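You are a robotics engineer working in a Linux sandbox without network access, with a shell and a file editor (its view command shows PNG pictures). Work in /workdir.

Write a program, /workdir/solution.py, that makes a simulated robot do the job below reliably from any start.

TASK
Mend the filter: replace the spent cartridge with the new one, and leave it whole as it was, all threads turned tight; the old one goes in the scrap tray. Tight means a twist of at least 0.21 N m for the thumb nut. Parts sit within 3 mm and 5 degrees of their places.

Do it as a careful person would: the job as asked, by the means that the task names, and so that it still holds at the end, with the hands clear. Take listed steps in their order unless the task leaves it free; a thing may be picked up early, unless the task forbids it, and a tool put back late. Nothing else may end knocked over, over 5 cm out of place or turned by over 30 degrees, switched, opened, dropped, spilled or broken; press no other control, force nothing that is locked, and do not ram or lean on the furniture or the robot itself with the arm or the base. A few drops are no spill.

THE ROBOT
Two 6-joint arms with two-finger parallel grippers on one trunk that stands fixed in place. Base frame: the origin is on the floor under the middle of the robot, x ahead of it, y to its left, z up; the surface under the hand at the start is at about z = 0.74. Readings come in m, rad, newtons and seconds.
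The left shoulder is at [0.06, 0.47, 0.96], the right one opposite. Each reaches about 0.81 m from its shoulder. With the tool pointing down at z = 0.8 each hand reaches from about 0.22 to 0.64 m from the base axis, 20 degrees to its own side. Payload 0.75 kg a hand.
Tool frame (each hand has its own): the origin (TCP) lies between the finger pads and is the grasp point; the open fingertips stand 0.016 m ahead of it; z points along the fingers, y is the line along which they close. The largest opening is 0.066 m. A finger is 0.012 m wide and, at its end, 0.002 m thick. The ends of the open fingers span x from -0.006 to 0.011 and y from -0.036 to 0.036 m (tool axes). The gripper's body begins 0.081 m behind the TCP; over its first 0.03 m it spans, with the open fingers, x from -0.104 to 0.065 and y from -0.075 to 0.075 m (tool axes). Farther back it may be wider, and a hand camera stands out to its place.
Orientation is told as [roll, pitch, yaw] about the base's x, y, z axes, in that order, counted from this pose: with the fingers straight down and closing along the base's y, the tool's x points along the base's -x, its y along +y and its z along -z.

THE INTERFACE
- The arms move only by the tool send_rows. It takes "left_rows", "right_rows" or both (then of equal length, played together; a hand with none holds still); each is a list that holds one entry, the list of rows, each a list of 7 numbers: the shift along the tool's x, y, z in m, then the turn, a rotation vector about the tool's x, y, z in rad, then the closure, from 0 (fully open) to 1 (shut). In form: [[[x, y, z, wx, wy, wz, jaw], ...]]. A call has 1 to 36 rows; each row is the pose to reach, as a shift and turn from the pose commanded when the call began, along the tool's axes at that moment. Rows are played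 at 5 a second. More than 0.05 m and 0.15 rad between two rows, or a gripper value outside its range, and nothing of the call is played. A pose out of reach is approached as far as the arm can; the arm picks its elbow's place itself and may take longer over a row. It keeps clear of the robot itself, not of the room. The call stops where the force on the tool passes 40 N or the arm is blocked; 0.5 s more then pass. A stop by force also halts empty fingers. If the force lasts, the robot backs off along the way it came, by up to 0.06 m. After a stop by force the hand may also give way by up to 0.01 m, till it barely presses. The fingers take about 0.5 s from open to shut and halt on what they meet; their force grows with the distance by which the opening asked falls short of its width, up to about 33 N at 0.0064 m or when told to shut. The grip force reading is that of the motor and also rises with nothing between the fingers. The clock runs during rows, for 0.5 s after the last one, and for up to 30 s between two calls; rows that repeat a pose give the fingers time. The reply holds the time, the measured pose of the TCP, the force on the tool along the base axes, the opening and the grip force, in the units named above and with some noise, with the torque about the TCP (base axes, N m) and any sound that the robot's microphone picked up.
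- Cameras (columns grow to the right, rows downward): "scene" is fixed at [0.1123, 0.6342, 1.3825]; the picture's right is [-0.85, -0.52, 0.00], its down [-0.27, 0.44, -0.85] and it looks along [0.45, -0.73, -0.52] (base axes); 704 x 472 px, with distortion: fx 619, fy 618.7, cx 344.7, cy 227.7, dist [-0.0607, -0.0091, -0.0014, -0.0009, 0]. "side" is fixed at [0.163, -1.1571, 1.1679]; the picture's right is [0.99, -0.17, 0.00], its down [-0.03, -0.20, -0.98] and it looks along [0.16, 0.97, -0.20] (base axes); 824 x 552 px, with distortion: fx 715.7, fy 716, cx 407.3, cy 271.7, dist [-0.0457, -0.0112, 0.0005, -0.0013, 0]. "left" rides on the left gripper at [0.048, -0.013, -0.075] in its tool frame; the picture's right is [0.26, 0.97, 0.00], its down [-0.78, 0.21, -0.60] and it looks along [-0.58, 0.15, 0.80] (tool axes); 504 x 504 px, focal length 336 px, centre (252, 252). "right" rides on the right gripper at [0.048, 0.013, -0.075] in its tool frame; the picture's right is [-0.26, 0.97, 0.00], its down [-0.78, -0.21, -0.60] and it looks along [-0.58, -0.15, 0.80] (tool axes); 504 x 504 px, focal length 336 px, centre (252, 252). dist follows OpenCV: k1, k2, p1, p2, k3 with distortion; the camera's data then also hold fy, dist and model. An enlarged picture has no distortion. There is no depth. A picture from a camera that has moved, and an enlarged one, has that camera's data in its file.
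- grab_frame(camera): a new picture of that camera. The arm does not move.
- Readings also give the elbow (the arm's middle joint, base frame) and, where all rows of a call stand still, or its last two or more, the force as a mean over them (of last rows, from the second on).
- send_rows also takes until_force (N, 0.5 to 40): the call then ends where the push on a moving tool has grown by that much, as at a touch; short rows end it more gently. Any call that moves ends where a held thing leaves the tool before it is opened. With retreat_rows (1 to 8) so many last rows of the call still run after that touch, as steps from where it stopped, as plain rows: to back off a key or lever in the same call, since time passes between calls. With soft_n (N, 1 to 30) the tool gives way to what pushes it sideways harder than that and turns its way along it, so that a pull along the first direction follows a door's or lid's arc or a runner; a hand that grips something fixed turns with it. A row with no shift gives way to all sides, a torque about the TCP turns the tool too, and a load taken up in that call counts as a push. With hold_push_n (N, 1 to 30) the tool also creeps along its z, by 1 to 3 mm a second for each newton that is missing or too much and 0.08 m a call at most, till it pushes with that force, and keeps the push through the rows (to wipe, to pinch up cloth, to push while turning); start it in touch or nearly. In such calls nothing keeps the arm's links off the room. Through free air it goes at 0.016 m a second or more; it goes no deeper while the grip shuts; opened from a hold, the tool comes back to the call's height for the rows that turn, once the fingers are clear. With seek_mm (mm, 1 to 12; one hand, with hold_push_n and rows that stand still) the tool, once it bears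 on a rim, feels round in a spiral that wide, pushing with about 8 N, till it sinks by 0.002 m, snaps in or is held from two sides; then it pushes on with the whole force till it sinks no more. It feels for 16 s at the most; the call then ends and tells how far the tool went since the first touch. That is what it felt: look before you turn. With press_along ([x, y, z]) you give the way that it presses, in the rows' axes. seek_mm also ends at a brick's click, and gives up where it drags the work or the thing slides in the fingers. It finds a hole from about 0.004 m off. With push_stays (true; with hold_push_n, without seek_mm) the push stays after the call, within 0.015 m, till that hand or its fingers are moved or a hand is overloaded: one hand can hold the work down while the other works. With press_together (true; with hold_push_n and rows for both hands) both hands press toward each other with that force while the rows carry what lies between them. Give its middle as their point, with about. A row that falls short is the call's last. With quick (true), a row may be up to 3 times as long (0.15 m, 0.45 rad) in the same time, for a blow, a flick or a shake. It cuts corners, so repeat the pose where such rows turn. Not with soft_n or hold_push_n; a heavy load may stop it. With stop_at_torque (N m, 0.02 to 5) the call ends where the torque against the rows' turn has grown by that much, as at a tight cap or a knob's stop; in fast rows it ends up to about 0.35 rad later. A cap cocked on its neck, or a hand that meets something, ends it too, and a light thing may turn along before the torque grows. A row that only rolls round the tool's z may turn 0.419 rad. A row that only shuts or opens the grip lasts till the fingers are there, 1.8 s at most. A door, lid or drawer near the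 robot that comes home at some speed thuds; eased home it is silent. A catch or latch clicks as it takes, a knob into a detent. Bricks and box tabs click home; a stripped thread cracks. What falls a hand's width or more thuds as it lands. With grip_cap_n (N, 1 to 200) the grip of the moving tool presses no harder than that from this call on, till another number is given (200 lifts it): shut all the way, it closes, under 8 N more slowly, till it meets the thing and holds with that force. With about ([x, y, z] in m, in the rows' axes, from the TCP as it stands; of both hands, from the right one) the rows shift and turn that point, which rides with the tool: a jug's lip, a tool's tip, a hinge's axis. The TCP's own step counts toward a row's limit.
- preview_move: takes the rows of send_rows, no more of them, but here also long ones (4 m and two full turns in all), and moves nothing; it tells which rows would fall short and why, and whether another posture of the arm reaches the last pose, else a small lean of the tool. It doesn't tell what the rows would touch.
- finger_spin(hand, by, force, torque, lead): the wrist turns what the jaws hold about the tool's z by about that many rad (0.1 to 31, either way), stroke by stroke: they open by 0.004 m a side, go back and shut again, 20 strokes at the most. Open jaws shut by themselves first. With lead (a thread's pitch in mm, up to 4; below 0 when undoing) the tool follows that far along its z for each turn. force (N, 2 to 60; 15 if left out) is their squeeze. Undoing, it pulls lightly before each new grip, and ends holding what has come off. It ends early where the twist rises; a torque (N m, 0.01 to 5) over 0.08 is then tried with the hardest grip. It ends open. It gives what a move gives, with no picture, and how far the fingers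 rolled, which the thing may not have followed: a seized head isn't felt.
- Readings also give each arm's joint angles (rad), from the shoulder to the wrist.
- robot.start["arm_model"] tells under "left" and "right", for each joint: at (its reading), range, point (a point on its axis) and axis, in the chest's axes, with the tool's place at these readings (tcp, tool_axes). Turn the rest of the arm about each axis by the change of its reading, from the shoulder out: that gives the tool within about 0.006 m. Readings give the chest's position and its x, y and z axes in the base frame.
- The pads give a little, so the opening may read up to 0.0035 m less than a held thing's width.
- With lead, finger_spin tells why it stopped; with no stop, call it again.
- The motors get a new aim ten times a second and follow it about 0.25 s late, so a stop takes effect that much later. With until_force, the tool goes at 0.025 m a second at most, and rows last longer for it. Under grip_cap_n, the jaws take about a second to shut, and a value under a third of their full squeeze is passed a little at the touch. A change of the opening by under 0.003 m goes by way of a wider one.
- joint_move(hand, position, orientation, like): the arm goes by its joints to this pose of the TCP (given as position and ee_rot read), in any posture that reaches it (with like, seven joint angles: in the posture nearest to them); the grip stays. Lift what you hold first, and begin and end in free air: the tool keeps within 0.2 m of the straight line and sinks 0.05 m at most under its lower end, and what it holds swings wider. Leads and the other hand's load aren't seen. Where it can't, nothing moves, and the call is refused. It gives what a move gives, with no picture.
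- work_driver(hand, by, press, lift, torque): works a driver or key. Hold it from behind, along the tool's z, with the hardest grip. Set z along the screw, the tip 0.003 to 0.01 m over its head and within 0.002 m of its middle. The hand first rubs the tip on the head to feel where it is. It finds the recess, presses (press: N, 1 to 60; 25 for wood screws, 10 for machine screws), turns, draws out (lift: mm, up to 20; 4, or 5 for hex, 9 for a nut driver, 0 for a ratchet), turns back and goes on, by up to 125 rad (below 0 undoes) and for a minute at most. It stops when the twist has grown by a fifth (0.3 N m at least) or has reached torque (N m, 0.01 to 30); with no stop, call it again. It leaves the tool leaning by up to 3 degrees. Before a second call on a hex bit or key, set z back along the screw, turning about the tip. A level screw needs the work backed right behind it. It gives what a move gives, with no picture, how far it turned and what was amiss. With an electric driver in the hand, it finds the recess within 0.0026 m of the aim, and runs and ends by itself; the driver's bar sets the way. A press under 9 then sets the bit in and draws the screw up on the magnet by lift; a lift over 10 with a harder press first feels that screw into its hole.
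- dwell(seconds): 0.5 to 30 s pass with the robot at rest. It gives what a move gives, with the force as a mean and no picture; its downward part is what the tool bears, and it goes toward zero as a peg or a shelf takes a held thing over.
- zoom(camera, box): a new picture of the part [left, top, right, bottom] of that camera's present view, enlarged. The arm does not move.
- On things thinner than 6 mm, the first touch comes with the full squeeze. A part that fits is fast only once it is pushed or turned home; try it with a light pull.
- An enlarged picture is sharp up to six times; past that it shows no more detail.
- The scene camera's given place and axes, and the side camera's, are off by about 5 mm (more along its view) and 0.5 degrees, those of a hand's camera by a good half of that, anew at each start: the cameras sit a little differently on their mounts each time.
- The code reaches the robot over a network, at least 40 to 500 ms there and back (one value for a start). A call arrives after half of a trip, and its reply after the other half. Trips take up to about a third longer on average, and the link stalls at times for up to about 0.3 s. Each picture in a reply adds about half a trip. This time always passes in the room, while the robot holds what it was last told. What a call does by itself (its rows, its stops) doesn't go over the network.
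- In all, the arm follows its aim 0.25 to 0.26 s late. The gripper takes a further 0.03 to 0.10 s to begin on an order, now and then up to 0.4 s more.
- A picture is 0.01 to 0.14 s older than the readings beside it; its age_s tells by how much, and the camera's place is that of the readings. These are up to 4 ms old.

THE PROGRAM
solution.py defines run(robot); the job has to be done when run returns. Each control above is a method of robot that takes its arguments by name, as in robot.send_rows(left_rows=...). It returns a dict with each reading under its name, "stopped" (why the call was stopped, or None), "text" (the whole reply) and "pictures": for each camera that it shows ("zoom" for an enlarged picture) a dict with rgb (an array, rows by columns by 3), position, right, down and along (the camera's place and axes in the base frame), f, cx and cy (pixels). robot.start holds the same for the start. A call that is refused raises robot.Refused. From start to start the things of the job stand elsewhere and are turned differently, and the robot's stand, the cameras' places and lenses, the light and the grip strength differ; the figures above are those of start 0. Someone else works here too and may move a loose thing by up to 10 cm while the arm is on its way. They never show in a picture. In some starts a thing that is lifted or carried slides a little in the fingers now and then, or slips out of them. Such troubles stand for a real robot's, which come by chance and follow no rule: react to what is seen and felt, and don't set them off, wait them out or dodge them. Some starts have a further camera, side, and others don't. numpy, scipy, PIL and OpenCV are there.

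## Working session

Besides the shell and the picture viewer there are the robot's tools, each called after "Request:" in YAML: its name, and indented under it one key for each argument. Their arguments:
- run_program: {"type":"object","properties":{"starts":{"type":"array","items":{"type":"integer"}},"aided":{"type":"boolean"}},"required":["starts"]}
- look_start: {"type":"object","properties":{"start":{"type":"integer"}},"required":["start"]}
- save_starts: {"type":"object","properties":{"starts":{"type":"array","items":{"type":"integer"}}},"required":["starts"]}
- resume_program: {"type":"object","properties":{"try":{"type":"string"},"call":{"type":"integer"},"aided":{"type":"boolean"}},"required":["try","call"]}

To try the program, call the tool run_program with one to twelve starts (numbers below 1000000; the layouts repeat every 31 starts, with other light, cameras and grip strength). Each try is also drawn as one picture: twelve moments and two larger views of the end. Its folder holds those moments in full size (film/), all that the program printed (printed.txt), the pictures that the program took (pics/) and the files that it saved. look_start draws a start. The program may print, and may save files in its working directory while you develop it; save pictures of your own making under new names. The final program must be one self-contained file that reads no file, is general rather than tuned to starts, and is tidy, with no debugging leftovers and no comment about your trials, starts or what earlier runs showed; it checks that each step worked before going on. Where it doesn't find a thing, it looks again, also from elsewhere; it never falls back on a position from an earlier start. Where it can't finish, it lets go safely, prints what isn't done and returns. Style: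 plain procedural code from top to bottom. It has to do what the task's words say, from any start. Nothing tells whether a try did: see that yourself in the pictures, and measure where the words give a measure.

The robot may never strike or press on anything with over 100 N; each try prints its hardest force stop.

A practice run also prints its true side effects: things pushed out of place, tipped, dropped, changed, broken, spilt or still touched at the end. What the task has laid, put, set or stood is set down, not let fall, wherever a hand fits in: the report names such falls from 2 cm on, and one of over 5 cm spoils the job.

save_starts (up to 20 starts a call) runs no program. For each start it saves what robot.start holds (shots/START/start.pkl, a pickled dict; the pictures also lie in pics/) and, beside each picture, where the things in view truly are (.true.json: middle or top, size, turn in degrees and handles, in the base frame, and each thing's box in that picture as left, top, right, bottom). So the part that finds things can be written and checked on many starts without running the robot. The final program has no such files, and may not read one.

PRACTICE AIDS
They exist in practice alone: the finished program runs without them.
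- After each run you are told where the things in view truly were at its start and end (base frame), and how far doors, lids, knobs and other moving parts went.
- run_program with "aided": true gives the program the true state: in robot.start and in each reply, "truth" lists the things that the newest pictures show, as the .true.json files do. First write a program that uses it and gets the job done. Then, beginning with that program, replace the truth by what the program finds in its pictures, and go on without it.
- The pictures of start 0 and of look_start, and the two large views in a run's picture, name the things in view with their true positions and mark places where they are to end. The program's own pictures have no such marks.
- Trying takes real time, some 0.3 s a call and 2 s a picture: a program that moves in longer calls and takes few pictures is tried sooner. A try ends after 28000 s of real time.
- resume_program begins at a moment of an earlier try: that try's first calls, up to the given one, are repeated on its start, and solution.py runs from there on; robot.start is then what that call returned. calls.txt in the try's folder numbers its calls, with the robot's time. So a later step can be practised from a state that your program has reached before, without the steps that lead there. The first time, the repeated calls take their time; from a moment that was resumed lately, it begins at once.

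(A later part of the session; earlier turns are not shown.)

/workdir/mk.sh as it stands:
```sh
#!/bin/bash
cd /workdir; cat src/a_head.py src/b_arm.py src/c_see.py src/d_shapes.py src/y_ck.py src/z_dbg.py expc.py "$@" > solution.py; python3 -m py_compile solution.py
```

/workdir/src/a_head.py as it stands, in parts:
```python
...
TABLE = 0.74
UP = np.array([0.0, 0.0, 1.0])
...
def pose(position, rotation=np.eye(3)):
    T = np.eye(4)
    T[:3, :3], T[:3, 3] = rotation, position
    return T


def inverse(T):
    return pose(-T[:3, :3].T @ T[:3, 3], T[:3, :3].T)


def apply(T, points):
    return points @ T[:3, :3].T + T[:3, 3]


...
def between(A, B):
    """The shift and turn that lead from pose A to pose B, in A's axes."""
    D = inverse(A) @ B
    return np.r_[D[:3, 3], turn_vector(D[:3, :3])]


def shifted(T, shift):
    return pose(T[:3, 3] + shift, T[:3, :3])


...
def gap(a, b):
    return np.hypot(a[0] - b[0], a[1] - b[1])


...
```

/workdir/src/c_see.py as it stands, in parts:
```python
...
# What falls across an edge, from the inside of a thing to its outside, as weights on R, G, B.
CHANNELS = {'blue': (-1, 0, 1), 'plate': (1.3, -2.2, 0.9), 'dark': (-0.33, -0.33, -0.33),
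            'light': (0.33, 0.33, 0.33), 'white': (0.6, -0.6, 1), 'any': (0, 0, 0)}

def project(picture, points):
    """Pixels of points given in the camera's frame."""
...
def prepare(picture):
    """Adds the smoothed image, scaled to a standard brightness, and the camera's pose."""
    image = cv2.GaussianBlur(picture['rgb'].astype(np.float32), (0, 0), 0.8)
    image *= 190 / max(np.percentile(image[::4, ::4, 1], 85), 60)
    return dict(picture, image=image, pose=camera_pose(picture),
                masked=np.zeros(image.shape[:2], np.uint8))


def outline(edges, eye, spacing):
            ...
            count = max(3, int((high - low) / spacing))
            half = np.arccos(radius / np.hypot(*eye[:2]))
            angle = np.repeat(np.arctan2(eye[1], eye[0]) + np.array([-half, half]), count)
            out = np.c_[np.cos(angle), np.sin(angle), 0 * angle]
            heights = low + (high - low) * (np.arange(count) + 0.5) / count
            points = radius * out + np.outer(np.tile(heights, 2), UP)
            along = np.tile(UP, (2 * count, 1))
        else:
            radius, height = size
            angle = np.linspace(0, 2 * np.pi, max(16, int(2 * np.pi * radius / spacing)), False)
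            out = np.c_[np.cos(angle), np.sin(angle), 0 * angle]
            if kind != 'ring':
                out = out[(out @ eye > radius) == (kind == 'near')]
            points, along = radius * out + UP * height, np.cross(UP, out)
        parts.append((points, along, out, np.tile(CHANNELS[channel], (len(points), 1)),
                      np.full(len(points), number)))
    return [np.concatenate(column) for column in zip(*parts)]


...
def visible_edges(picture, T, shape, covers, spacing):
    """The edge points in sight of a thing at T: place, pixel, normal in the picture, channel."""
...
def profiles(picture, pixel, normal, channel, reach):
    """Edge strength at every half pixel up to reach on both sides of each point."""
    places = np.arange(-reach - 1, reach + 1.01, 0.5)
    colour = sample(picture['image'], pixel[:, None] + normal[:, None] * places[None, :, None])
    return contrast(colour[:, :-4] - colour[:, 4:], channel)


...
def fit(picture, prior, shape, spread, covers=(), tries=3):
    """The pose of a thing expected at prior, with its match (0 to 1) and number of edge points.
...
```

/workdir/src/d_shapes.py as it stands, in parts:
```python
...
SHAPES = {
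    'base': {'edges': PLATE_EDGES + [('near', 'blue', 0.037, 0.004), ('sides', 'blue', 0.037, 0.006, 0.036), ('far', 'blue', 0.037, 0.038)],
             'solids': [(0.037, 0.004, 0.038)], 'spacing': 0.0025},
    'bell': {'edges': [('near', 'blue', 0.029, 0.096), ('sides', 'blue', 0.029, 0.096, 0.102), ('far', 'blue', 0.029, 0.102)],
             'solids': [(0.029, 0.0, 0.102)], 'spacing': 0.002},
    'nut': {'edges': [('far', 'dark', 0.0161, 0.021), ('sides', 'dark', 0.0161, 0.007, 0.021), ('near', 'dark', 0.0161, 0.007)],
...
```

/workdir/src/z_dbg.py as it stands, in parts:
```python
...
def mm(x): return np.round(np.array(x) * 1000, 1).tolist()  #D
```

```bash
cd /workdir && export OPENBLAS_NUM_THREADS=1 && cat > lib.py <<'E'
import pickle,glob,sys,time
for f in ('a_head','b_arm','c_see','d_shapes','z_dbg'): exec(open(f'/workdir/src/{f}.py').read())
np.set_printoptions(precision=3,suppress=True,linewidth=200)
def pics(run):
    out={}
    for e in pickle.load(open(f'/workdir/runs/{run}/log.pkl','rb')):
        if isinstance(e,dict) and e.get('kind')=='pic':
            p=e['pic']; q=prepare(p); q['pose']=p['pose']; q['masked']=p['masked']; q['things']=e['things']; q['name']=e['name']; out[e['n']]=q
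    return out
def draw(p,items,scale=1.8):
    im=cv2.resize(p['rgb'][:,:,::-1],None,fx=scale,fy=scale,interpolation=cv2.INTER_CUBIC)
    for k,(T,shape) in enumerate(items):
        for u,v in visible_edges(p,T,shape,(),shape['spacing'])[1]:
            cv2.circle(im,(int(((u+.5)*scale-.5)*16),int(((v+.5)*scale-.5)*16)),16,[(0,255,255),(255,0,255),(0,0,255)][k%3],-1,cv2.LINE_AA,4)
    return im
def tile(ims,c=2,name='v/a.png'):
    h=max(i.shape[0] for i in ims); w=max(i.shape[1] for i in ims)
    ims=[cv2.copyMakeBorder(i,0,h-i.shape[0],0,w-i.shape[1],0) for i in ims]
    while len(ims)%c: ims.append(ims[0]*0)
    cv2.imwrite('/workdir/'+name,np.vstack([np.hstack(ims[k:k+c]) for k in range(0,len(ims),c)]))
def tune(p,T,edge,spacing=0.0008,span=(-0.003,0.003),idx=2,solids=()):
    """scan one size of an edge for the best edge strength"""
    res=[]
    for d in np.arange(span[0],span[1],0.0001):
        e=list(edge); e[idx]+=d
        pts,px,n,ch,_=visible_edges(p,T,{'edges':[tuple(e)],'solids':list(solids)},(),spacing)
        if len(pts)<3: continue
        res.append((profiles(p,px,n,ch,0)[:,0].mean(),e[idx]))
    r=np.array(res); pk=[(round(r[i,1]*1e3,1),round(r[i,0])) for i in range(1,len(r)-1) if r[i,0]>r[i-1,0] and r[i,0]>=r[i+1,0] and r[i,0]>4]
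    return pk
E
cat > t10.py <<'E'
from lib import *
P=pics('011_start8'); B=P[29]['things']['base']
p=P[29]
cup={'edges':[('far','blue',0.037,0.038),('sides','blue',0.037,0.006,0.036),('sides','any',0.004,0.06,0.12)],'solids':[(0.037,0.004,0.038)],'spacing':0.001}
T,m,c=fit(p,B,cup,np.diag([.003]*3+[.005]*3)); print(mm(between(B,T)),m,c)
print('inner r',tune(p,T,('ring','any',0.031,0.038)))
print('floor z',tune(p,T,('far','any',0.030,0.030),idx=3,span=(-0.005,0.005)))
print('rod r',tune(p,T,('sides','any',0.004,0.06,0.11),span=(-0.002,0.002)))
print('spigot r',tune(p,T,('sides','any',0.008,0.031,0.035),span=(-0.002,0.002),spacing=0.0003))
print('spigot z',tune(p,T,('near','any',0.0078,0.036),idx=3,span=(-0.008,0.012),spacing=0.0003))
print('cone z',tune(p,T,('near','any',0.0042,0.045),idx=3,span=(-0.008,0.012),spacing=0.0003))
ims=[draw(p,[(T,cup),(T,{'edges':[('ring','any',0.030,0.038),('ring','any',0.0078,0.030)],'solids':[],'spacing':0.001})])]
p=P[20]; S0=shifted(B,UP*0.03)
cart={'edges':[('far','any',0.023,0.094),('near','any',0.023,0.088),('sides','any',0.023,0.088,0.094),('sides','any',0.022,0.006,0.088),('ring','dark',0.0085,0.094),('sides','any',0.004,0.097,0.118)],'solids':[(0.022,0,0.094),(0.004,0,0.12)],'spacing':0.001}
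T,m,c=fit(p,S0,cart,np.diag([.003]*3+[.005]*3)); print(mm(between(S0,T)),m,c)
print('pleat r',tune(p,T,('sides','any',0.022,0.06,0.085)))
print('cap r',tune(p,T,('sides','any',0.023,0.089,0.093),spacing=0.0003))
print('cap z',tune(p,T,('near','any',0.023,0.088),idx=3))
print('hole',tune(p,T,('near','any',0.0085,0.094)))
print('tip',tune(p,T,('far','any',0.0028,0.122),idx=3,span=(-0.005,0.005),spacing=0.0002))
H=shifted(B,UP*0.163)
bell={'edges':[('sides','any',0.029,0.002,0.095),('ring','any',0.029,0.0)],'solids':[],'spacing':0.001}
T2,m,c=fit(p,H,bell,np.diag([.003]*3+[.01]*3)); print(mm(between(H,T2)),m,c)
print('ring z',tune(p,T2,('near','any',0.029,0.01),idx=3,span=(-0.005,0.005)))
print('wall',tune(p,T2,('sides','any',0.028,0.015,0.04),span=(-0.005,0.003)))
ims.append(draw(p,[(T,cart),(T2,bell)]))
p=P[24]; T,m,c=fit(p,S0,cart,np.diag([.003]*3+[.005]*3)); print(mm(between(S0,T)),m,c)
print('hole',tune(p,T,('ring','any',0.0085,0.094)))
print('tip',tune(p,T,('far','any',0.0028,0.122),idx=3,span=(-0.005,0.005),spacing=0.0002))
ims.append(draw(p,[(T,cart)]))
p=P[15]; T,m,c=fit(p,S0,dict(SHAPES['bell'],spacing=0.001),np.diag([.003]*3+[.005]*3)); print(mm(between(S0,T)),m,c)
print('bell hole',tune(p,T,('near','any',0.005,0.104),span=(-0.002,0.002),spacing=0.0003))
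print('tip',tune(p,T,('far','any',0.0028,0.122),idx=3,span=(-0.005,0.005),spacing=0.0002))
ims.append(draw(p,[(T,dict(SHAPES['bell'],spacing=0.001))]))
tile(ims)
E
python3 t10.py
```

```text
[0.9, 1.2, 2.5, -4.3, -0.2, -0.0] 0.6971645928079582 251
inner r [(np.float64(32.2), 11)]
floor z [(np.float64(29.7), 16)]
rod r [(np.float64(4.0), 41)]
spigot r [(np.float64(6.5), 6), (np.float64(7.0), 7), (np.float64(7.4), 7), (np.float64(8.2), 36)]
spigot z [(np.float64(29.5), 23), (np.float64(30.2), 21), (np.float64(32.9), 8), (np.float64(35.3), 6), (np.float64(36.8), 10), (np.float64(37.5), 13), (np.float64(38.2), 10), (np.float64(40.1), 7), (np.float64(46.6), 22)]
cone z [(np.float64(43.2), 14), (np.float64(44.1), 73), (np.float64(45.9), 5), (np.float64(50.7), 11), (np.float64(51.9), 12), (np.float64(53.0), 13), (np.float64(56.6), 4)]
[-6.7, -8.3, 3.7, 6.6, -7.8, 0.0] 0.4993694403803398 294
pleat r [(np.float64(22.0), 117)]
cap r [(np.float64(22.2), 53)]
cap z [(np.float64(86.0), 7), (np.float64(87.2), 8), (np.float64(87.9), 33)]
hole [(np.float64(7.8), 49)]
tip [(np.float64(117.5), 35), (np.float64(119.3), 9), (np.float64(120.1), 7), (np.float64(120.6), 10), (np.float64(121.3), 10), (np.float64(122.2), 12), (np.float64(122.7), 8), (np.float64(123.6), 12), (np.float64(125.6), 10)]
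[-2.9, -2.4, 1.1, -1.3, -2.1, 0.0] 0.5487231002595145 266
ring z [(np.float64(7.0), 6), (np.float64(8.0), 5), (np.float64(9.5), 13), (np.float64(11.5), 29), (np.float64(12.6), 23), (np.float64(13.2), 9), (np.float64(14.1), 8), (np.float64(14.8), 8)]
wall [(np.float64(26.0), 32), (np.float64(26.7), 5), (np.float64(27.0), 5), (np.float64(27.8), 7), (np.float64(29.0), 43), (np.float64(30.2), 9), (np.float64(30.7), 6)]
[-1.6, -3.1, -0.2, 5.8, -6.7, 0.0] 0.5680822283960805 205
hole [(np.float64(8.6), 58)]
tip [(np.float64(121.3), 26)]
[-1.0, 0.3, 0.8, 1.1, 6.9, -0.0] 0.5850972907376344 192
bell hole [(np.float64(3.7), 14), (np.float64(4.6), 29)]
tip [(np.float64(119.9), 21)]
```

View /workdir/v/a.png

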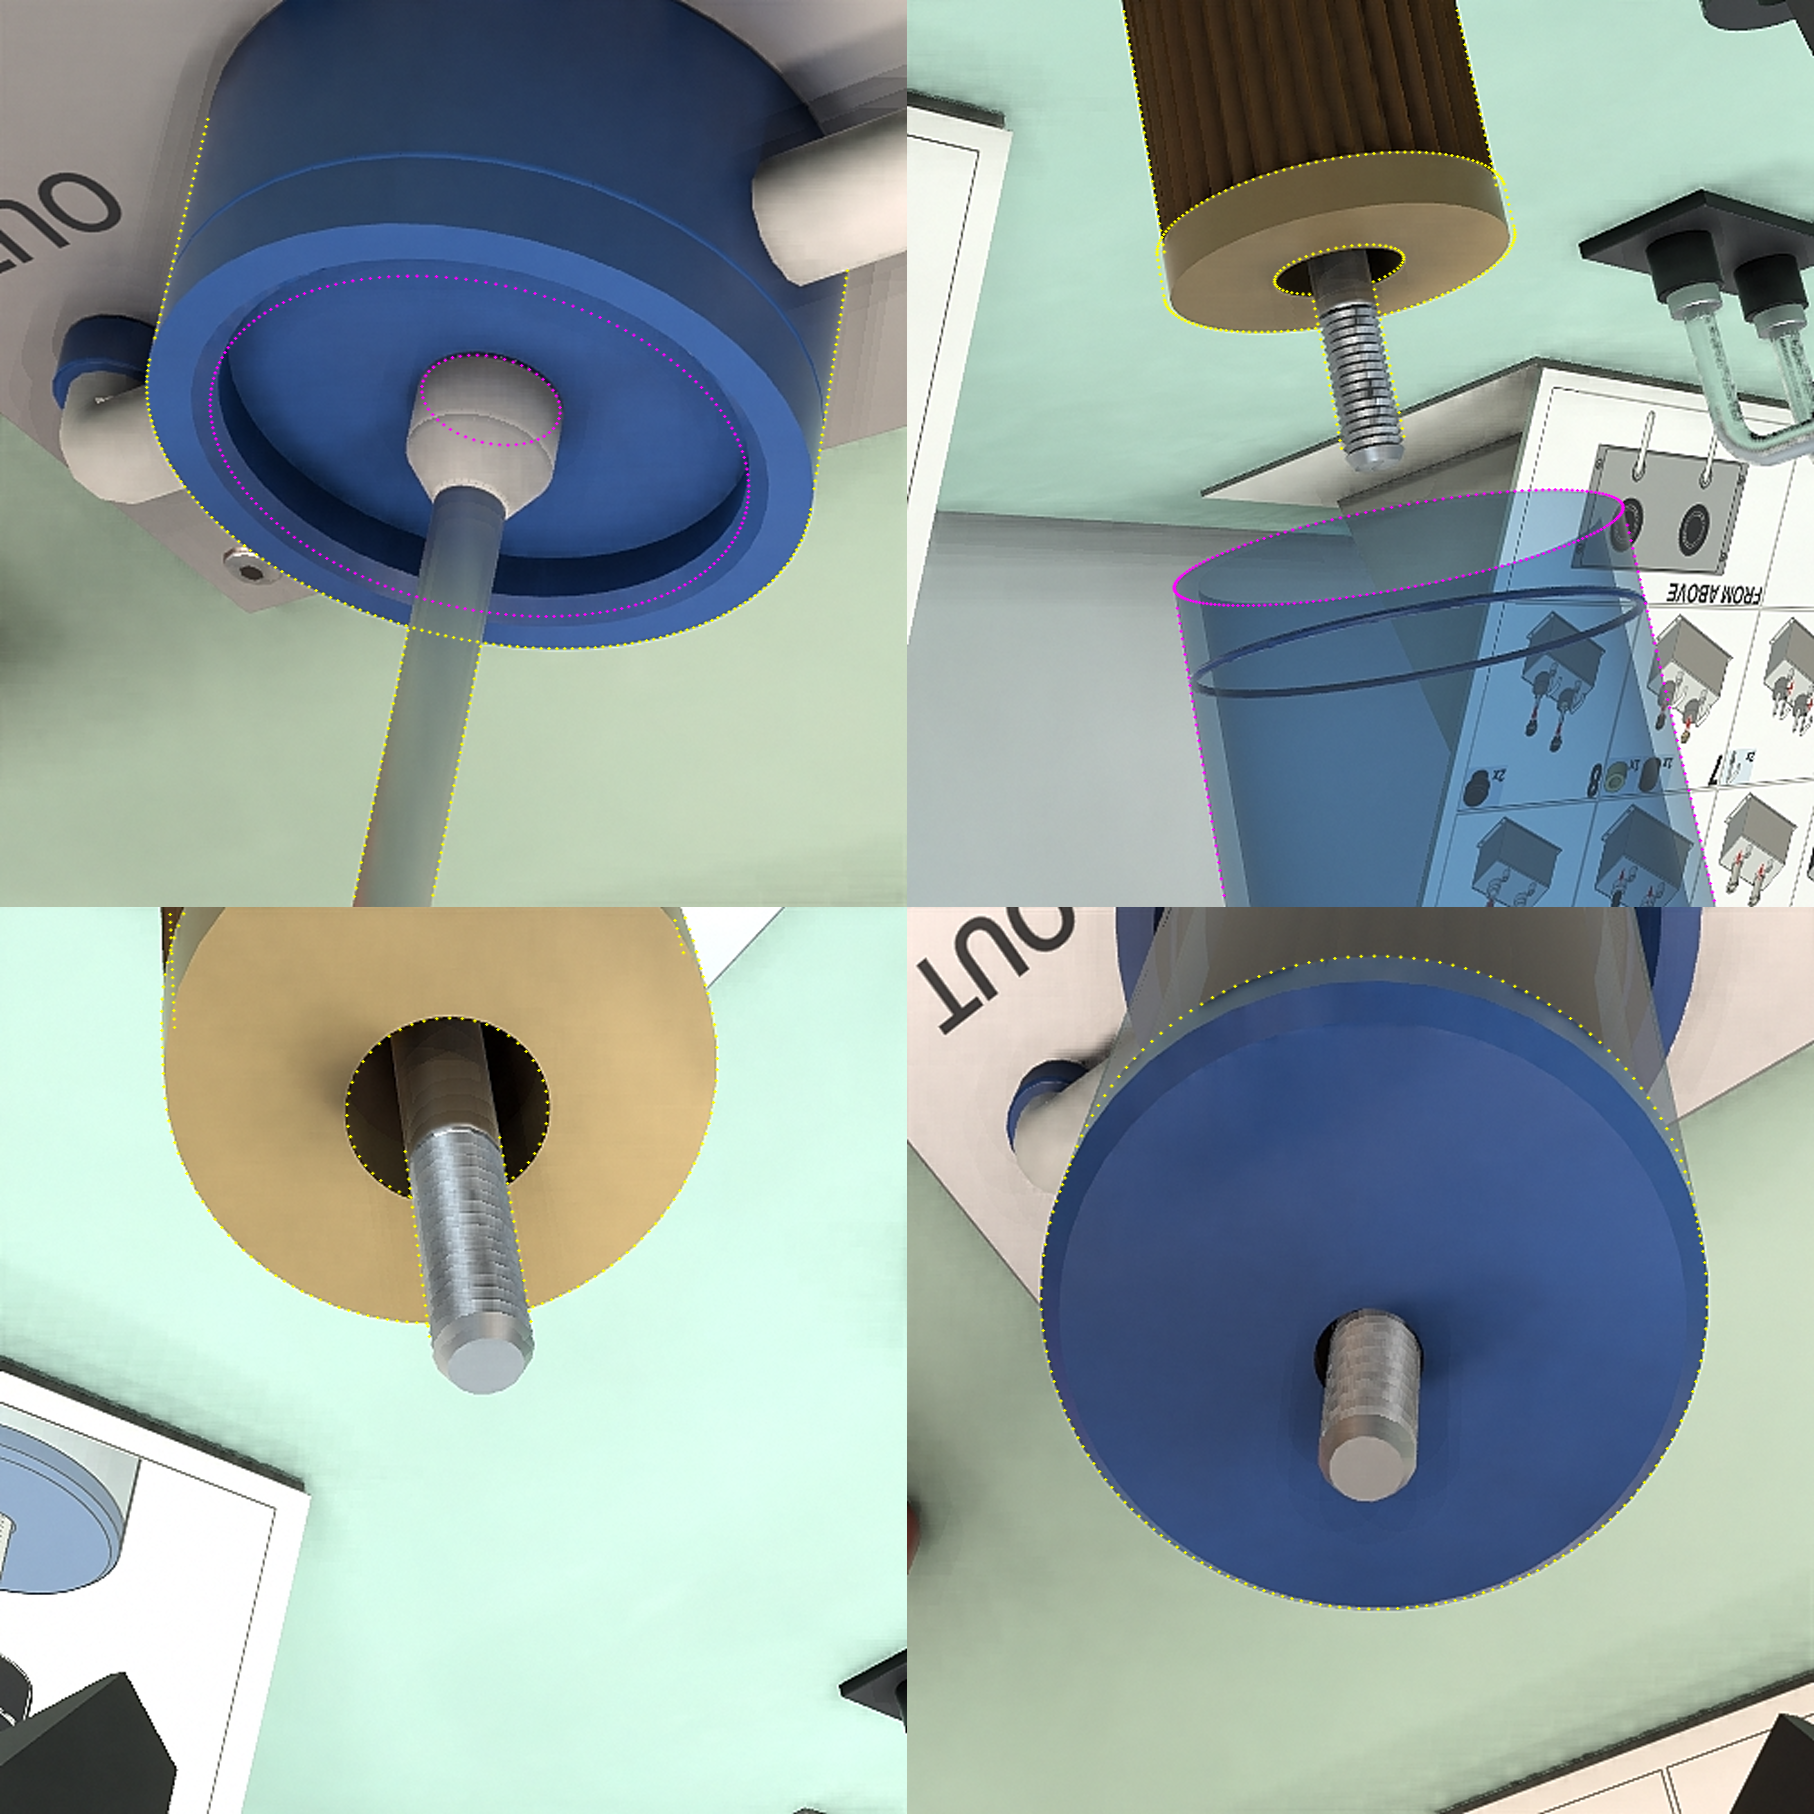

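```bash
cd /workdir && export OPENBLAS_NUM_THREADS=1 && cat > t11.py <<'E'
from lib import *
P=pics('011_start8'); B=P[29]['things']['base']; S0=shifted(B,UP*0.03)
f=lambda pk:[(float(a),int(b)) for a,b in pk if b>8]
bell={'edges':[('sides','any',0.029,0.002,0.1),('far','blue',0.029,0.102),('near','blue',0.029,0.098),('ring','any',0.005,0.104)],'solids':[(0.029,0,0.102)],'spacing':0.001}
ims=[]
for n,z in ((13,0.03),(15,0.03),(17,0.056),(19,0.163),(21,None)):
    p=P[n]; H=shifted(B,UP*z) if z else pose([0.344,0.288,0.74])
    T,m,c=fit(p,H,bell,np.diag([.003]*3+[.01,.01,1e-4])); print(n,mm(between(H,T)),round(m,2),c)
    print('  cap low',f(tune(p,T,('near','any',0.029,0.098),idx=3,span=(-0.004,0.006))))
    print('  chamfer r',f(tune(p,T,('near','any',0.027,0.104),span=(-0.002,0.002))),f(tune(p,T,('far','any',0.027,0.104),span=(-0.002,0.003))))
    print('  hole',f(tune(p,T,('ring','any',0.005,0.104),span=(-0.002,0.002),spacing=0.0003)))
    print('  wall',f(tune(p,T,('sides','any',0.029,0.03,0.09),span=(-0.002,0.002))))
    ims.append(draw(p,[(T,bell)],1.25))
cart={'edges':[('far','any',0.023,0.094),('near','any',0.023,0.088),('near','any',0.023,0.094),('sides','any',0.023,0.002,0.094),('near','any',0.023,0.0),('ring','dark',0.0085,0.094)],'solids':[(0.023,0,0.094)],'spacing':0.001}
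for n,z in ((26,0.071),(28,0.165),(24,0.03),(20,0.03)):
    p=P[n]; H=shifted(B,UP*z)
    T,m,c=fit(p,H,cart,np.diag([.003]*3+[.01,.01,1e-4])); print(n,mm(between(H,T)),round(m,2),c)
    print('  cap low',f(tune(p,T,('near','any',0.023,0.088),idx=3,span=(-0.004,0.004))))
    print('  hole',f(tune(p,T,('ring','any',0.0085,0.094),span=(-0.002,0.002),spacing=0.0003)))
    print('  wall',f(tune(p,T,('sides','any',0.023,0.03,0.085),span=(-0.002,0.002))))
    ims.append(draw(p,[(T,cart)],1.25))
tile(ims,3)
E
python3 t11.py
```

```text
13 [-1.8, -3.1, 1.3, 3.0, -5.3, -0.0] 0.32 279
  cap low [(96.9, 21), (101.8, 38)]
  chamfer r [(27.2, 13)] [(27.0, 45)]
  hole [(4.8, 47), (6.2, 16)]
  wall [(29.0, 47)]
15 [-0.0, -0.5, 0.9, -9.7, -6.5, 0.0] 0.52 351
  cap low [(97.8, 13), (103.0, 28)]
  chamfer r [] [(27.2, 22), (27.9, 22), (28.6, 19)]
  hole [(3.7, 15), (4.5, 20)]
  wall [(29.0, 31), (29.6, 9)]
17 [-0.2, 0.3, 1.9, -10.3, -10.5, 0.0] 0.52 311
  cap low [(97.9, 12)]
  chamfer r [] [(26.3, 56), (28.1, 12), (28.9, 14), (29.1, 14)]
  hole [(4.7, 34)]
  wall [(28.9, 32)]
19 [-0.3, 1.2, 1.6, -9.7, -9.9, 0.0] 0.52 311
  cap low [(97.3, 23)]
  chamfer r [] [(26.1, 74), (28.4, 10), (28.9, 11), (29.8, 9)]
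  hole [(4.9, 34)]
  wall [(29.0, 34)]
21 [0.6, 1.7, 0.6, -3.3, -3.3, 0.0] 0.61 393
  cap low [(102.3, 29)]
  chamfer r [] [(28.1, 42), (28.3, 42)]
  hole [(3.7, 23), (4.8, 27)]
  wall [(29.0, 24)]
26 [-1.6, -1.6, -0.4, 23.2, -15.1, 0.0] 0.72 305
  cap low [(86.9, 30)]
  hole [(8.6, 86)]
  wall [(23.0, 119)]
28 [-1.2, -3.3, -0.4, 19.4, -17.5, 0.0] 0.74 305
  cap low [(86.9, 27)]
  hole [(8.6, 85)]
  wall [(23.0, 120)]
24 [-1.1, -2.5, -0.3, 11.5, -10.3, -0.0] 0.56 204
  cap low [(84.8, 34), (87.4, 44), (90.3, 21), (91.0, 18), (91.6, 17)]
  hole [(8.6, 56)]
  wall [(22.0, 11), (22.2, 11), (22.8, 79)]
20 [-0.8, -0.6, 0.9, 8.8, -9.0, 0.0] 0.58 344
  cap low [(84.8, 16), (85.0, 16), (86.9, 41)]
  hole [(8.7, 51)]
  wall [(22.9, 119)]
```

View /workdir/v/a.png

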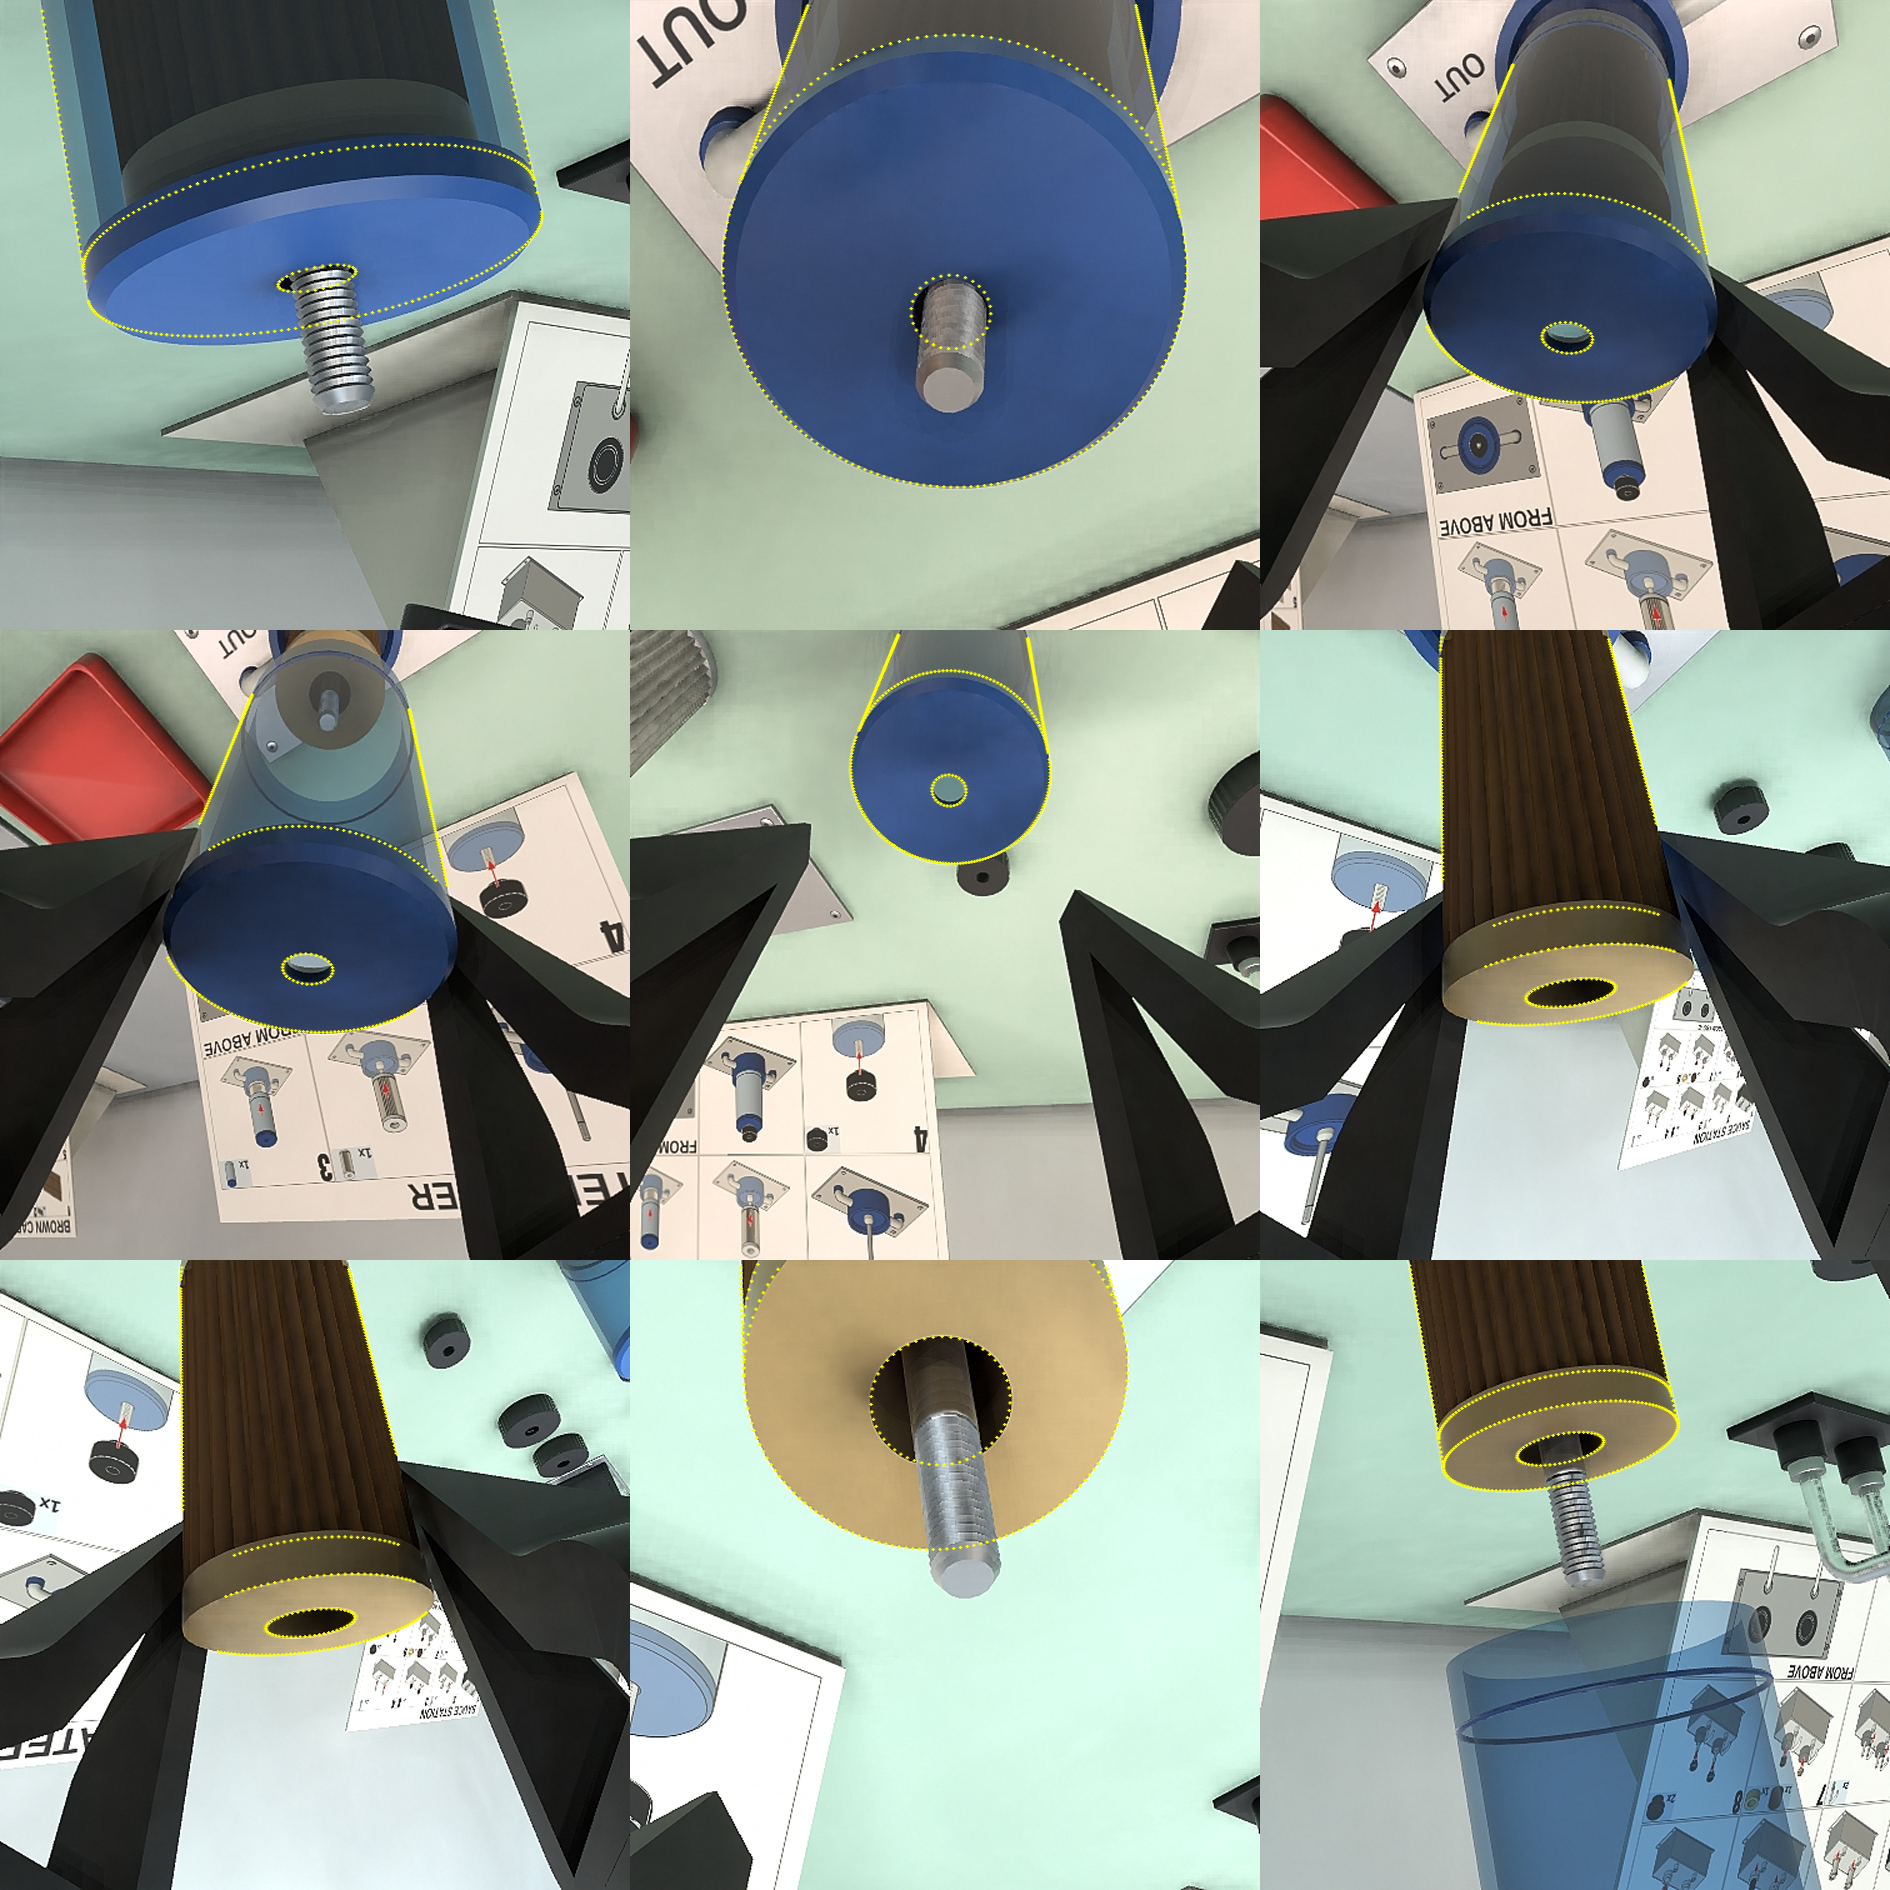

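```bash
cd /workdir && export OPENBLAS_NUM_THREADS=1 && python3 - <<'E'
s=open('src/c_see.py').read()
s=s.replace("""            radius, height = size
""","""            radius, height, chamfer = (*size, 0.0)[:3]
""")
s=s.replace("""            points, along = radius * out + UP * height, np.cross(UP, out)
""","""            points, along = radius * out + UP * height, np.cross(UP, out)
            points += chamfer * (UP - out) * (eye[2] - height < radius - out @ eye)[:, None]
""")
s=s.replace("""CHANNELS = {'blue': (-1, 0, 1), 'plate': (1.3, -2.2, 0.9), 'dark': (-0.33, -0.33, -0.33),
            'light': (0.33, 0.33, 0.33), 'white': (0.6, -0.6, 1), 'any': (0, 0, 0)}""",
"""CHANNELS = {'blue': (-1, 0, 1), 'plate': (1.3, -2.2, 0.9), 'dark': (-0.33, -0.33, -0.33),
            'any': (0, 0, 0)}""")
open('src/c_see.py','w').write(s)
E
cat > src/d_shapes.py <<'E'
# ---------------------------------------------------------------- the things

def ring(radius, height, count=10):
    angle = np.arange(count) * 2 * np.pi / count
    return np.c_[radius * np.cos(angle), radius * np.sin(angle), np.full(count, height)]


def column(low, high):
    return np.outer(np.linspace(low, high, 5), UP)


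def plate_edges():
    edges = []
    for s in (-1, 1):
        edges += [('line', 'plate', (s * 0.052, -0.091, 0.0034), (s * 0.052, 0.091, 0.0034), (s, 0, 0), 0.0034),
                  ('line', 'plate', (-0.052, s * 0.091, 0.0034), (0.052, s * 0.091, 0.0034), (0, s, 0), 0.0034)]
    return edges


# Each thing stands on its origin. Edges are what the outline fit looks for, solids what hides
# other edges, and patches the colours by which the thing is first found on the table.
CARTRIDGE = {
    'edges': [('ring', 'any', 0.023, 0.094), ('near', 'any', 0.023, 0.087), ('ring', 'dark', 0.0086, 0.094),
              ('sides', 'any', 0.023, 0.002, 0.092), ('near', 'any', 0.023, 0.0)],
    'solids': [(0.023, 0.0, 0.094)], 'spacing': 0.0015, 'radius': 0.023, 'height': 0.094, 'pad': 0.072}
SHAPES = {
    'base': {
        'edges': plate_edges() + [('near', 'blue', 0.037, 0.004), ('sides', 'blue', 0.037, 0.006, 0.036),
                                  ('far', 'blue', 0.037, 0.038)],
        'solids': [(0.037, 0.004, 0.038), (0.004, 0.038, 0.151)], 'spacing': 0.0025, 'radius': 0.037,
        'patches': [('blue', ring(0.023, 0.134)), ('blue', ring(0.035, 0.03)), ('dark', ring(0.008, 0.155)),
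                    ('other', ring(0.047, 0.004)), ('table', ring(0.125, 0.0, 16))]},
    'new': dict(CARTRIDGE, patches=[('white', ring(0.016, 0.094)), ('other', column(0.02, 0.07)),
                                    ('table', ring(0.04, 0.0, 16)), ('table', ring(0.034, 0.094, 16))]),
    'spent': dict(CARTRIDGE, patches=[('brown', ring(0.016, 0.094)), ('brown', column(0.02, 0.07))]),
    'bell': {
        'edges': [('near', 'blue', 0.029, 0.097), ('near', 'any', 0.029, 0.102), ('ring', 'any', 0.0048, 0.104),
                  ('far', 'blue', 0.029, 0.102, 0.002), ('sides', 'any', 0.029, 0.01, 0.1)],
        'solids': [(0.029, 0.0, 0.102)], 'spacing': 0.002, 'radius': 0.029, 'height': 0.104, 'pad': 0.086,
        'patches': [('blue', ring(0.014, 0.104)), ('blue', ring(0.024, 0.104)), ('table', ring(0.04, 0.104, 16))]},
    'nut': {
        'edges': [('far', 'dark', 0.0161, 0.021), ('sides', 'dark', 0.0161, 0.007, 0.021),
                  ('near', 'dark', 0.0161, 0.007), ('ring', 'any', 0.0043, 0.021)],
        'solids': [(0.0161, 0.007, 0.021), (0.008, 0.0, 0.007)], 'spacing': 0.0012, 'radius': 0.016,
        'height': 0.021, 'pad': 0.014,
        'patches': [('dark', ring(0.012, 0.021)), ('dark', ring(0.012, 0.01)), ('table', ring(0.026, 0.014, 16))]},
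    'tray': {'solids': [], 'radius': 0.09,
             'patches': [('red', ring(0.025, 0.01)), ('red', ring(0.055, 0.02, 16))]},
}
SEAT = {'spent': 0.030, 'new': 0.030, 'bell': 0.030, 'nut': 0.134}
ROD_TIP = 0.151

# One finger of the open hand in the tool's frame: outer edge, tip, inner edge; and a hull round it.
FINGER = np.array([[12.36, 43.71, -4.0], [8.2, 35.32, 16.03], [7.07, 33.12, 16.3],
                   [-1.49, 32.98, 16.1], [-9.66, 35.21, -7.0]]) * 1e-3
FINGER_HULL = np.array([[9, 35, 17], [8, 32, 17], [-3, 32, 17], [-26, 38, -50], [-26, 80, -50],
                        [24, 62, -45]]) * 1e-3


def finger_shape():
    edges = []
    for side in (1, -1):
        p = FINGER * [1, side, 1]
        edges += [('line', 'dark', p[0], p[1], (1, 0, 0), 0), ('line', 'dark', p[2], p[3], (0, -side, 1), 0),
                  ('line', 'dark', p[3], p[4], (-1, -side, 0), 0)]
    return {'edges': edges, 'solids': [], 'spacing': 0.0006}


def assembled(parts):
    """The base with parts on it, given as heights by name, as one shape."""
    shape = dict(SHAPES['base'])
    for name, z in parts.items():
        edges = [(kind, channel, radius, size[0] + z, *(h + z * (kind == 'sides') for h in size[1:]))
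                 for kind, channel, radius, *size in SHAPES[name]['edges'] if radius > 0.01]
        shape['edges'] = shape['edges'] + (edges if name != 'spent' or 'bell' not in parts else [])
        shape['solids'] = shape['solids'] + [(r, low + z, high + z) for r, low, high in SHAPES[name]['solids']]
    if not parts:
        shape['edges'] = shape['edges'] + [('sides', 'any', 0.004, 0.046, 0.149)]
    return shape


# ---------------------------------------------------------------- finding things on the table

GRID_STEP = 0.005
GRID = np.stack(np.meshgrid(np.arange(0.12, 0.76, GRID_STEP), np.arange(-0.6, 0.6, GRID_STEP), [TABLE],
                            indexing='ij'), -1)[:, :, 0]


def colour_maps(picture):
    """For each colour of the job how much each pixel looks like it, from 0 to 1."""
    def above(value, limit, soft):
        return np.clip(0.5 + (value - limit) / soft, 0, 1)

    R, G, B = picture['image'].transpose(2, 0, 1)
    total = R + G + B + 30
    table = above((2 * G - R - B) / total, 0.04, 0.03) * above(total, 200, 80)
    return {'table': table, 'other': 1 - table, 'dark': above(-total, -230, 100),
            'white': (1 - table) * above(total, 520, 120), 'blue': above((B - R) / total, 0.15, 0.1),
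            'red': above((R - G) / total, 0.25, 0.1),
            'brown': above((R - B) / total, 0.12, 0.06) * above((G - B) / total, 0.05, 0.04)}


def on_grid(picture, colours, offset, unseen):
    """The colour map's value at each table cell shifted by offset."""
    seen = apply(inverse(picture['pose']), GRID + offset)
    pixel = project(picture, seen).astype(np.float32)
    pixel[(seen[..., 2] < 0.03) | (np.hypot(seen[..., 0], seen[..., 1]) > 1.2 * seen[..., 2])] = -10
    colours = np.where(picture['masked'] > 0, unseen, colours).astype(np.float32)
    return cv2.remap(colours, pixel[..., 0], pixel[..., 1], cv2.INTER_LINEAR,
                     borderMode=cv2.BORDER_CONSTANT, borderValue=unseen)


def candidates(picture, name, allowed=True, count=3):
    """The places on the table whose colours best suit a thing, each with its score."""
    maps = colour_maps(picture)
    score = np.mean([np.mean([on_grid(picture, maps[colour], point, 0.3) for point in points], 0)
                     for colour, points in SHAPES[name]['patches']], 0) * allowed
    places = []
    for _ in range(count):
        best = np.unravel_index(score.argmax(), score.shape)
        near = np.linalg.norm(GRID - GRID[best], axis=2) < max(SHAPES[name]['radius'], 0.03)
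        if score[best] > 0.55:
            places.append((GRID[near & (score > score[best] - 0.02)].mean(0), score[best]))
        score = score * ~near
    return places
E
cat > t12.py <<'E'
from lib import *
import json
whole=assembled({'bell':0.03,'nut':0.134})
for s in range(31):
    st=pickle.load(open(f'shots/{s}/start.pkl','rb'))
    th={}
    for f in glob.glob(f'shots/{s}/pics/*.true.json'):
        for t in json.load(open(f))['things']: th[t['name']]=t
    for cam in sys.argv[1:]:
        p=prepare(st['pictures'][cam]); t0=time.time(); out=[]
        for name,key in (('base','filter bell'),('new','new cartridge'),('tray','scrap tray')):
            c=candidates(p,name)
            out.append(name+' '+' '.join('%.2f@%d'%(sc,1000*gap(x,th[key]['centre'])) for x,sc in c) if key in th else '?')
        print(s,cam,' | '.join(out),'%.1fs'%(time.time()-t0))
E
python3 t12.py scene
```

```text
0 scene base 0.87@5 0.62@36 0.55@89 | new 0.76@11 0.71@259 0.67@269 | tray 0.97@7 0.73@80 0.2s
1 scene base 0.77@7 0.59@69 | new 0.84@7 0.73@219 0.72@143 | tray 0.68@30 0.3s
2 scene base 0.84@9 0.56@89 | new 0.86@5 0.70@469 0.70@629 | tray 0.96@11 0.66@62 0.2s
3 scene base 0.79@5 0.59@85 0.59@94 | new 0.73@106 0.72@9 0.70@188 | tray 0.90@8 0.3s
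4 scene base 0.69@2 0.58@63 | new 0.82@4 0.71@285 0.70@232 | tray 0.58@21 0.2s
5 scene base 0.79@5 0.58@167 | new 0.72@169 0.72@129 0.71@14 | tray 1.00@6 0.69@79 0.2s
6 scene base 0.72@7 | new 0.91@10 0.69@36 0.67@28 | tray 0.99@5 0.58@63 0.2s
7 scene base 0.85@26 | new 0.83@18 0.71@232 0.68@414 | tray 0.99@19 0.2s
8 scene base 0.84@9 0.60@43 0.56@221 | new 0.86@8 0.73@299 0.69@329 | tray 1.00@8 0.2s
9 scene base 0.76@14 0.61@107 | new 0.75@12 0.70@323 0.69@272 | tray 0.93@29 0.2s
10 scene base 0.78@21 0.63@54 0.56@181 | new 0.73@257 0.71@178 0.68@194 | tray 1.00@15 0.58@76 0.2s
11 scene base 0.78@6 | new 0.79@7 0.77@280 0.75@289 | tray 1.00@12 0.68@80 0.2s
12 scene base 0.71@3 | new 0.82@11 0.73@285 0.73@388 | tray 0.75@13 0.2s
13 scene base 0.85@2 0.59@117 0.58@38 | new 0.86@7 0.72@433 0.71@310 | tray 0.99@1 0.2s
14 scene base 0.78@5 0.60@60 | new 0.91@8 0.78@236 0.77@130 | tray 0.70@17 0.2s
15 scene base 0.81@15 | new 0.70@306 0.66@443 0.66@399 | tray 0.86@40 0.2s
16 scene base 0.82@8 0.60@91 | new 0.89@2 0.72@283 0.67@256 | tray 0.94@10 0.64@62 0.2s
17 scene base 0.80@2 0.61@70 0.57@254 | new 0.87@7 0.71@30 0.69@330 | tray 0.63@20 0.2s
18 scene base 0.83@13 | new 0.78@16 0.73@397 0.71@361 | tray 0.84@46 0.2s
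19 scene base 0.84@5 | new 0.90@10 0.75@247 0.74@373 | tray 0.70@20 0.2s
20 scene base 0.72@8 0.61@102 | new 0.91@3 0.71@293 0.69@435 | tray 0.87@19 0.2s
21 scene base 0.83@3 0.60@66 | new 0.80@7 0.72@321 0.71@188 | tray  0.2s
22 scene base 0.79@7 | new 0.83@9 0.69@420 0.66@434 | tray 1.00@33 0.58@48 0.3s
23 scene base 0.82@12 0.57@90 | new 0.83@2 0.71@214 0.69@399 | tray 0.79@28 0.2s
24 scene base 0.86@10 0.57@58 0.56@123 | new 0.88@2 0.71@298 0.70@267 | tray 0.66@8 0.2s
25 scene base 0.79@13 | new 0.82@2 0.69@177 0.69@208 | tray 1.00@3 0.2s
26 scene base 0.83@23 0.58@12 0.57@100 | new 0.72@380 0.68@463 0.67@440 | tray 0.98@7 0.63@87 0.2s
27 scene base 0.86@23 0.56@76 | new 0.86@16 0.72@312 0.69@570 | tray 0.70@47 0.2s
28 scene base 0.71@12 0.62@110 | new 0.85@8 0.75@404 0.71@501 | tray 0.67@34 0.2s
29 scene base 0.78@20 0.57@80 | new 0.89@23 0.73@230 0.72@153 | tray 0.81@37 0.2s
30 scene base 0.83@12 0.60@53 0.59@97 | new 0.82@14 0.70@290 0.65@25 | tray 0.66@34 0.2s
```

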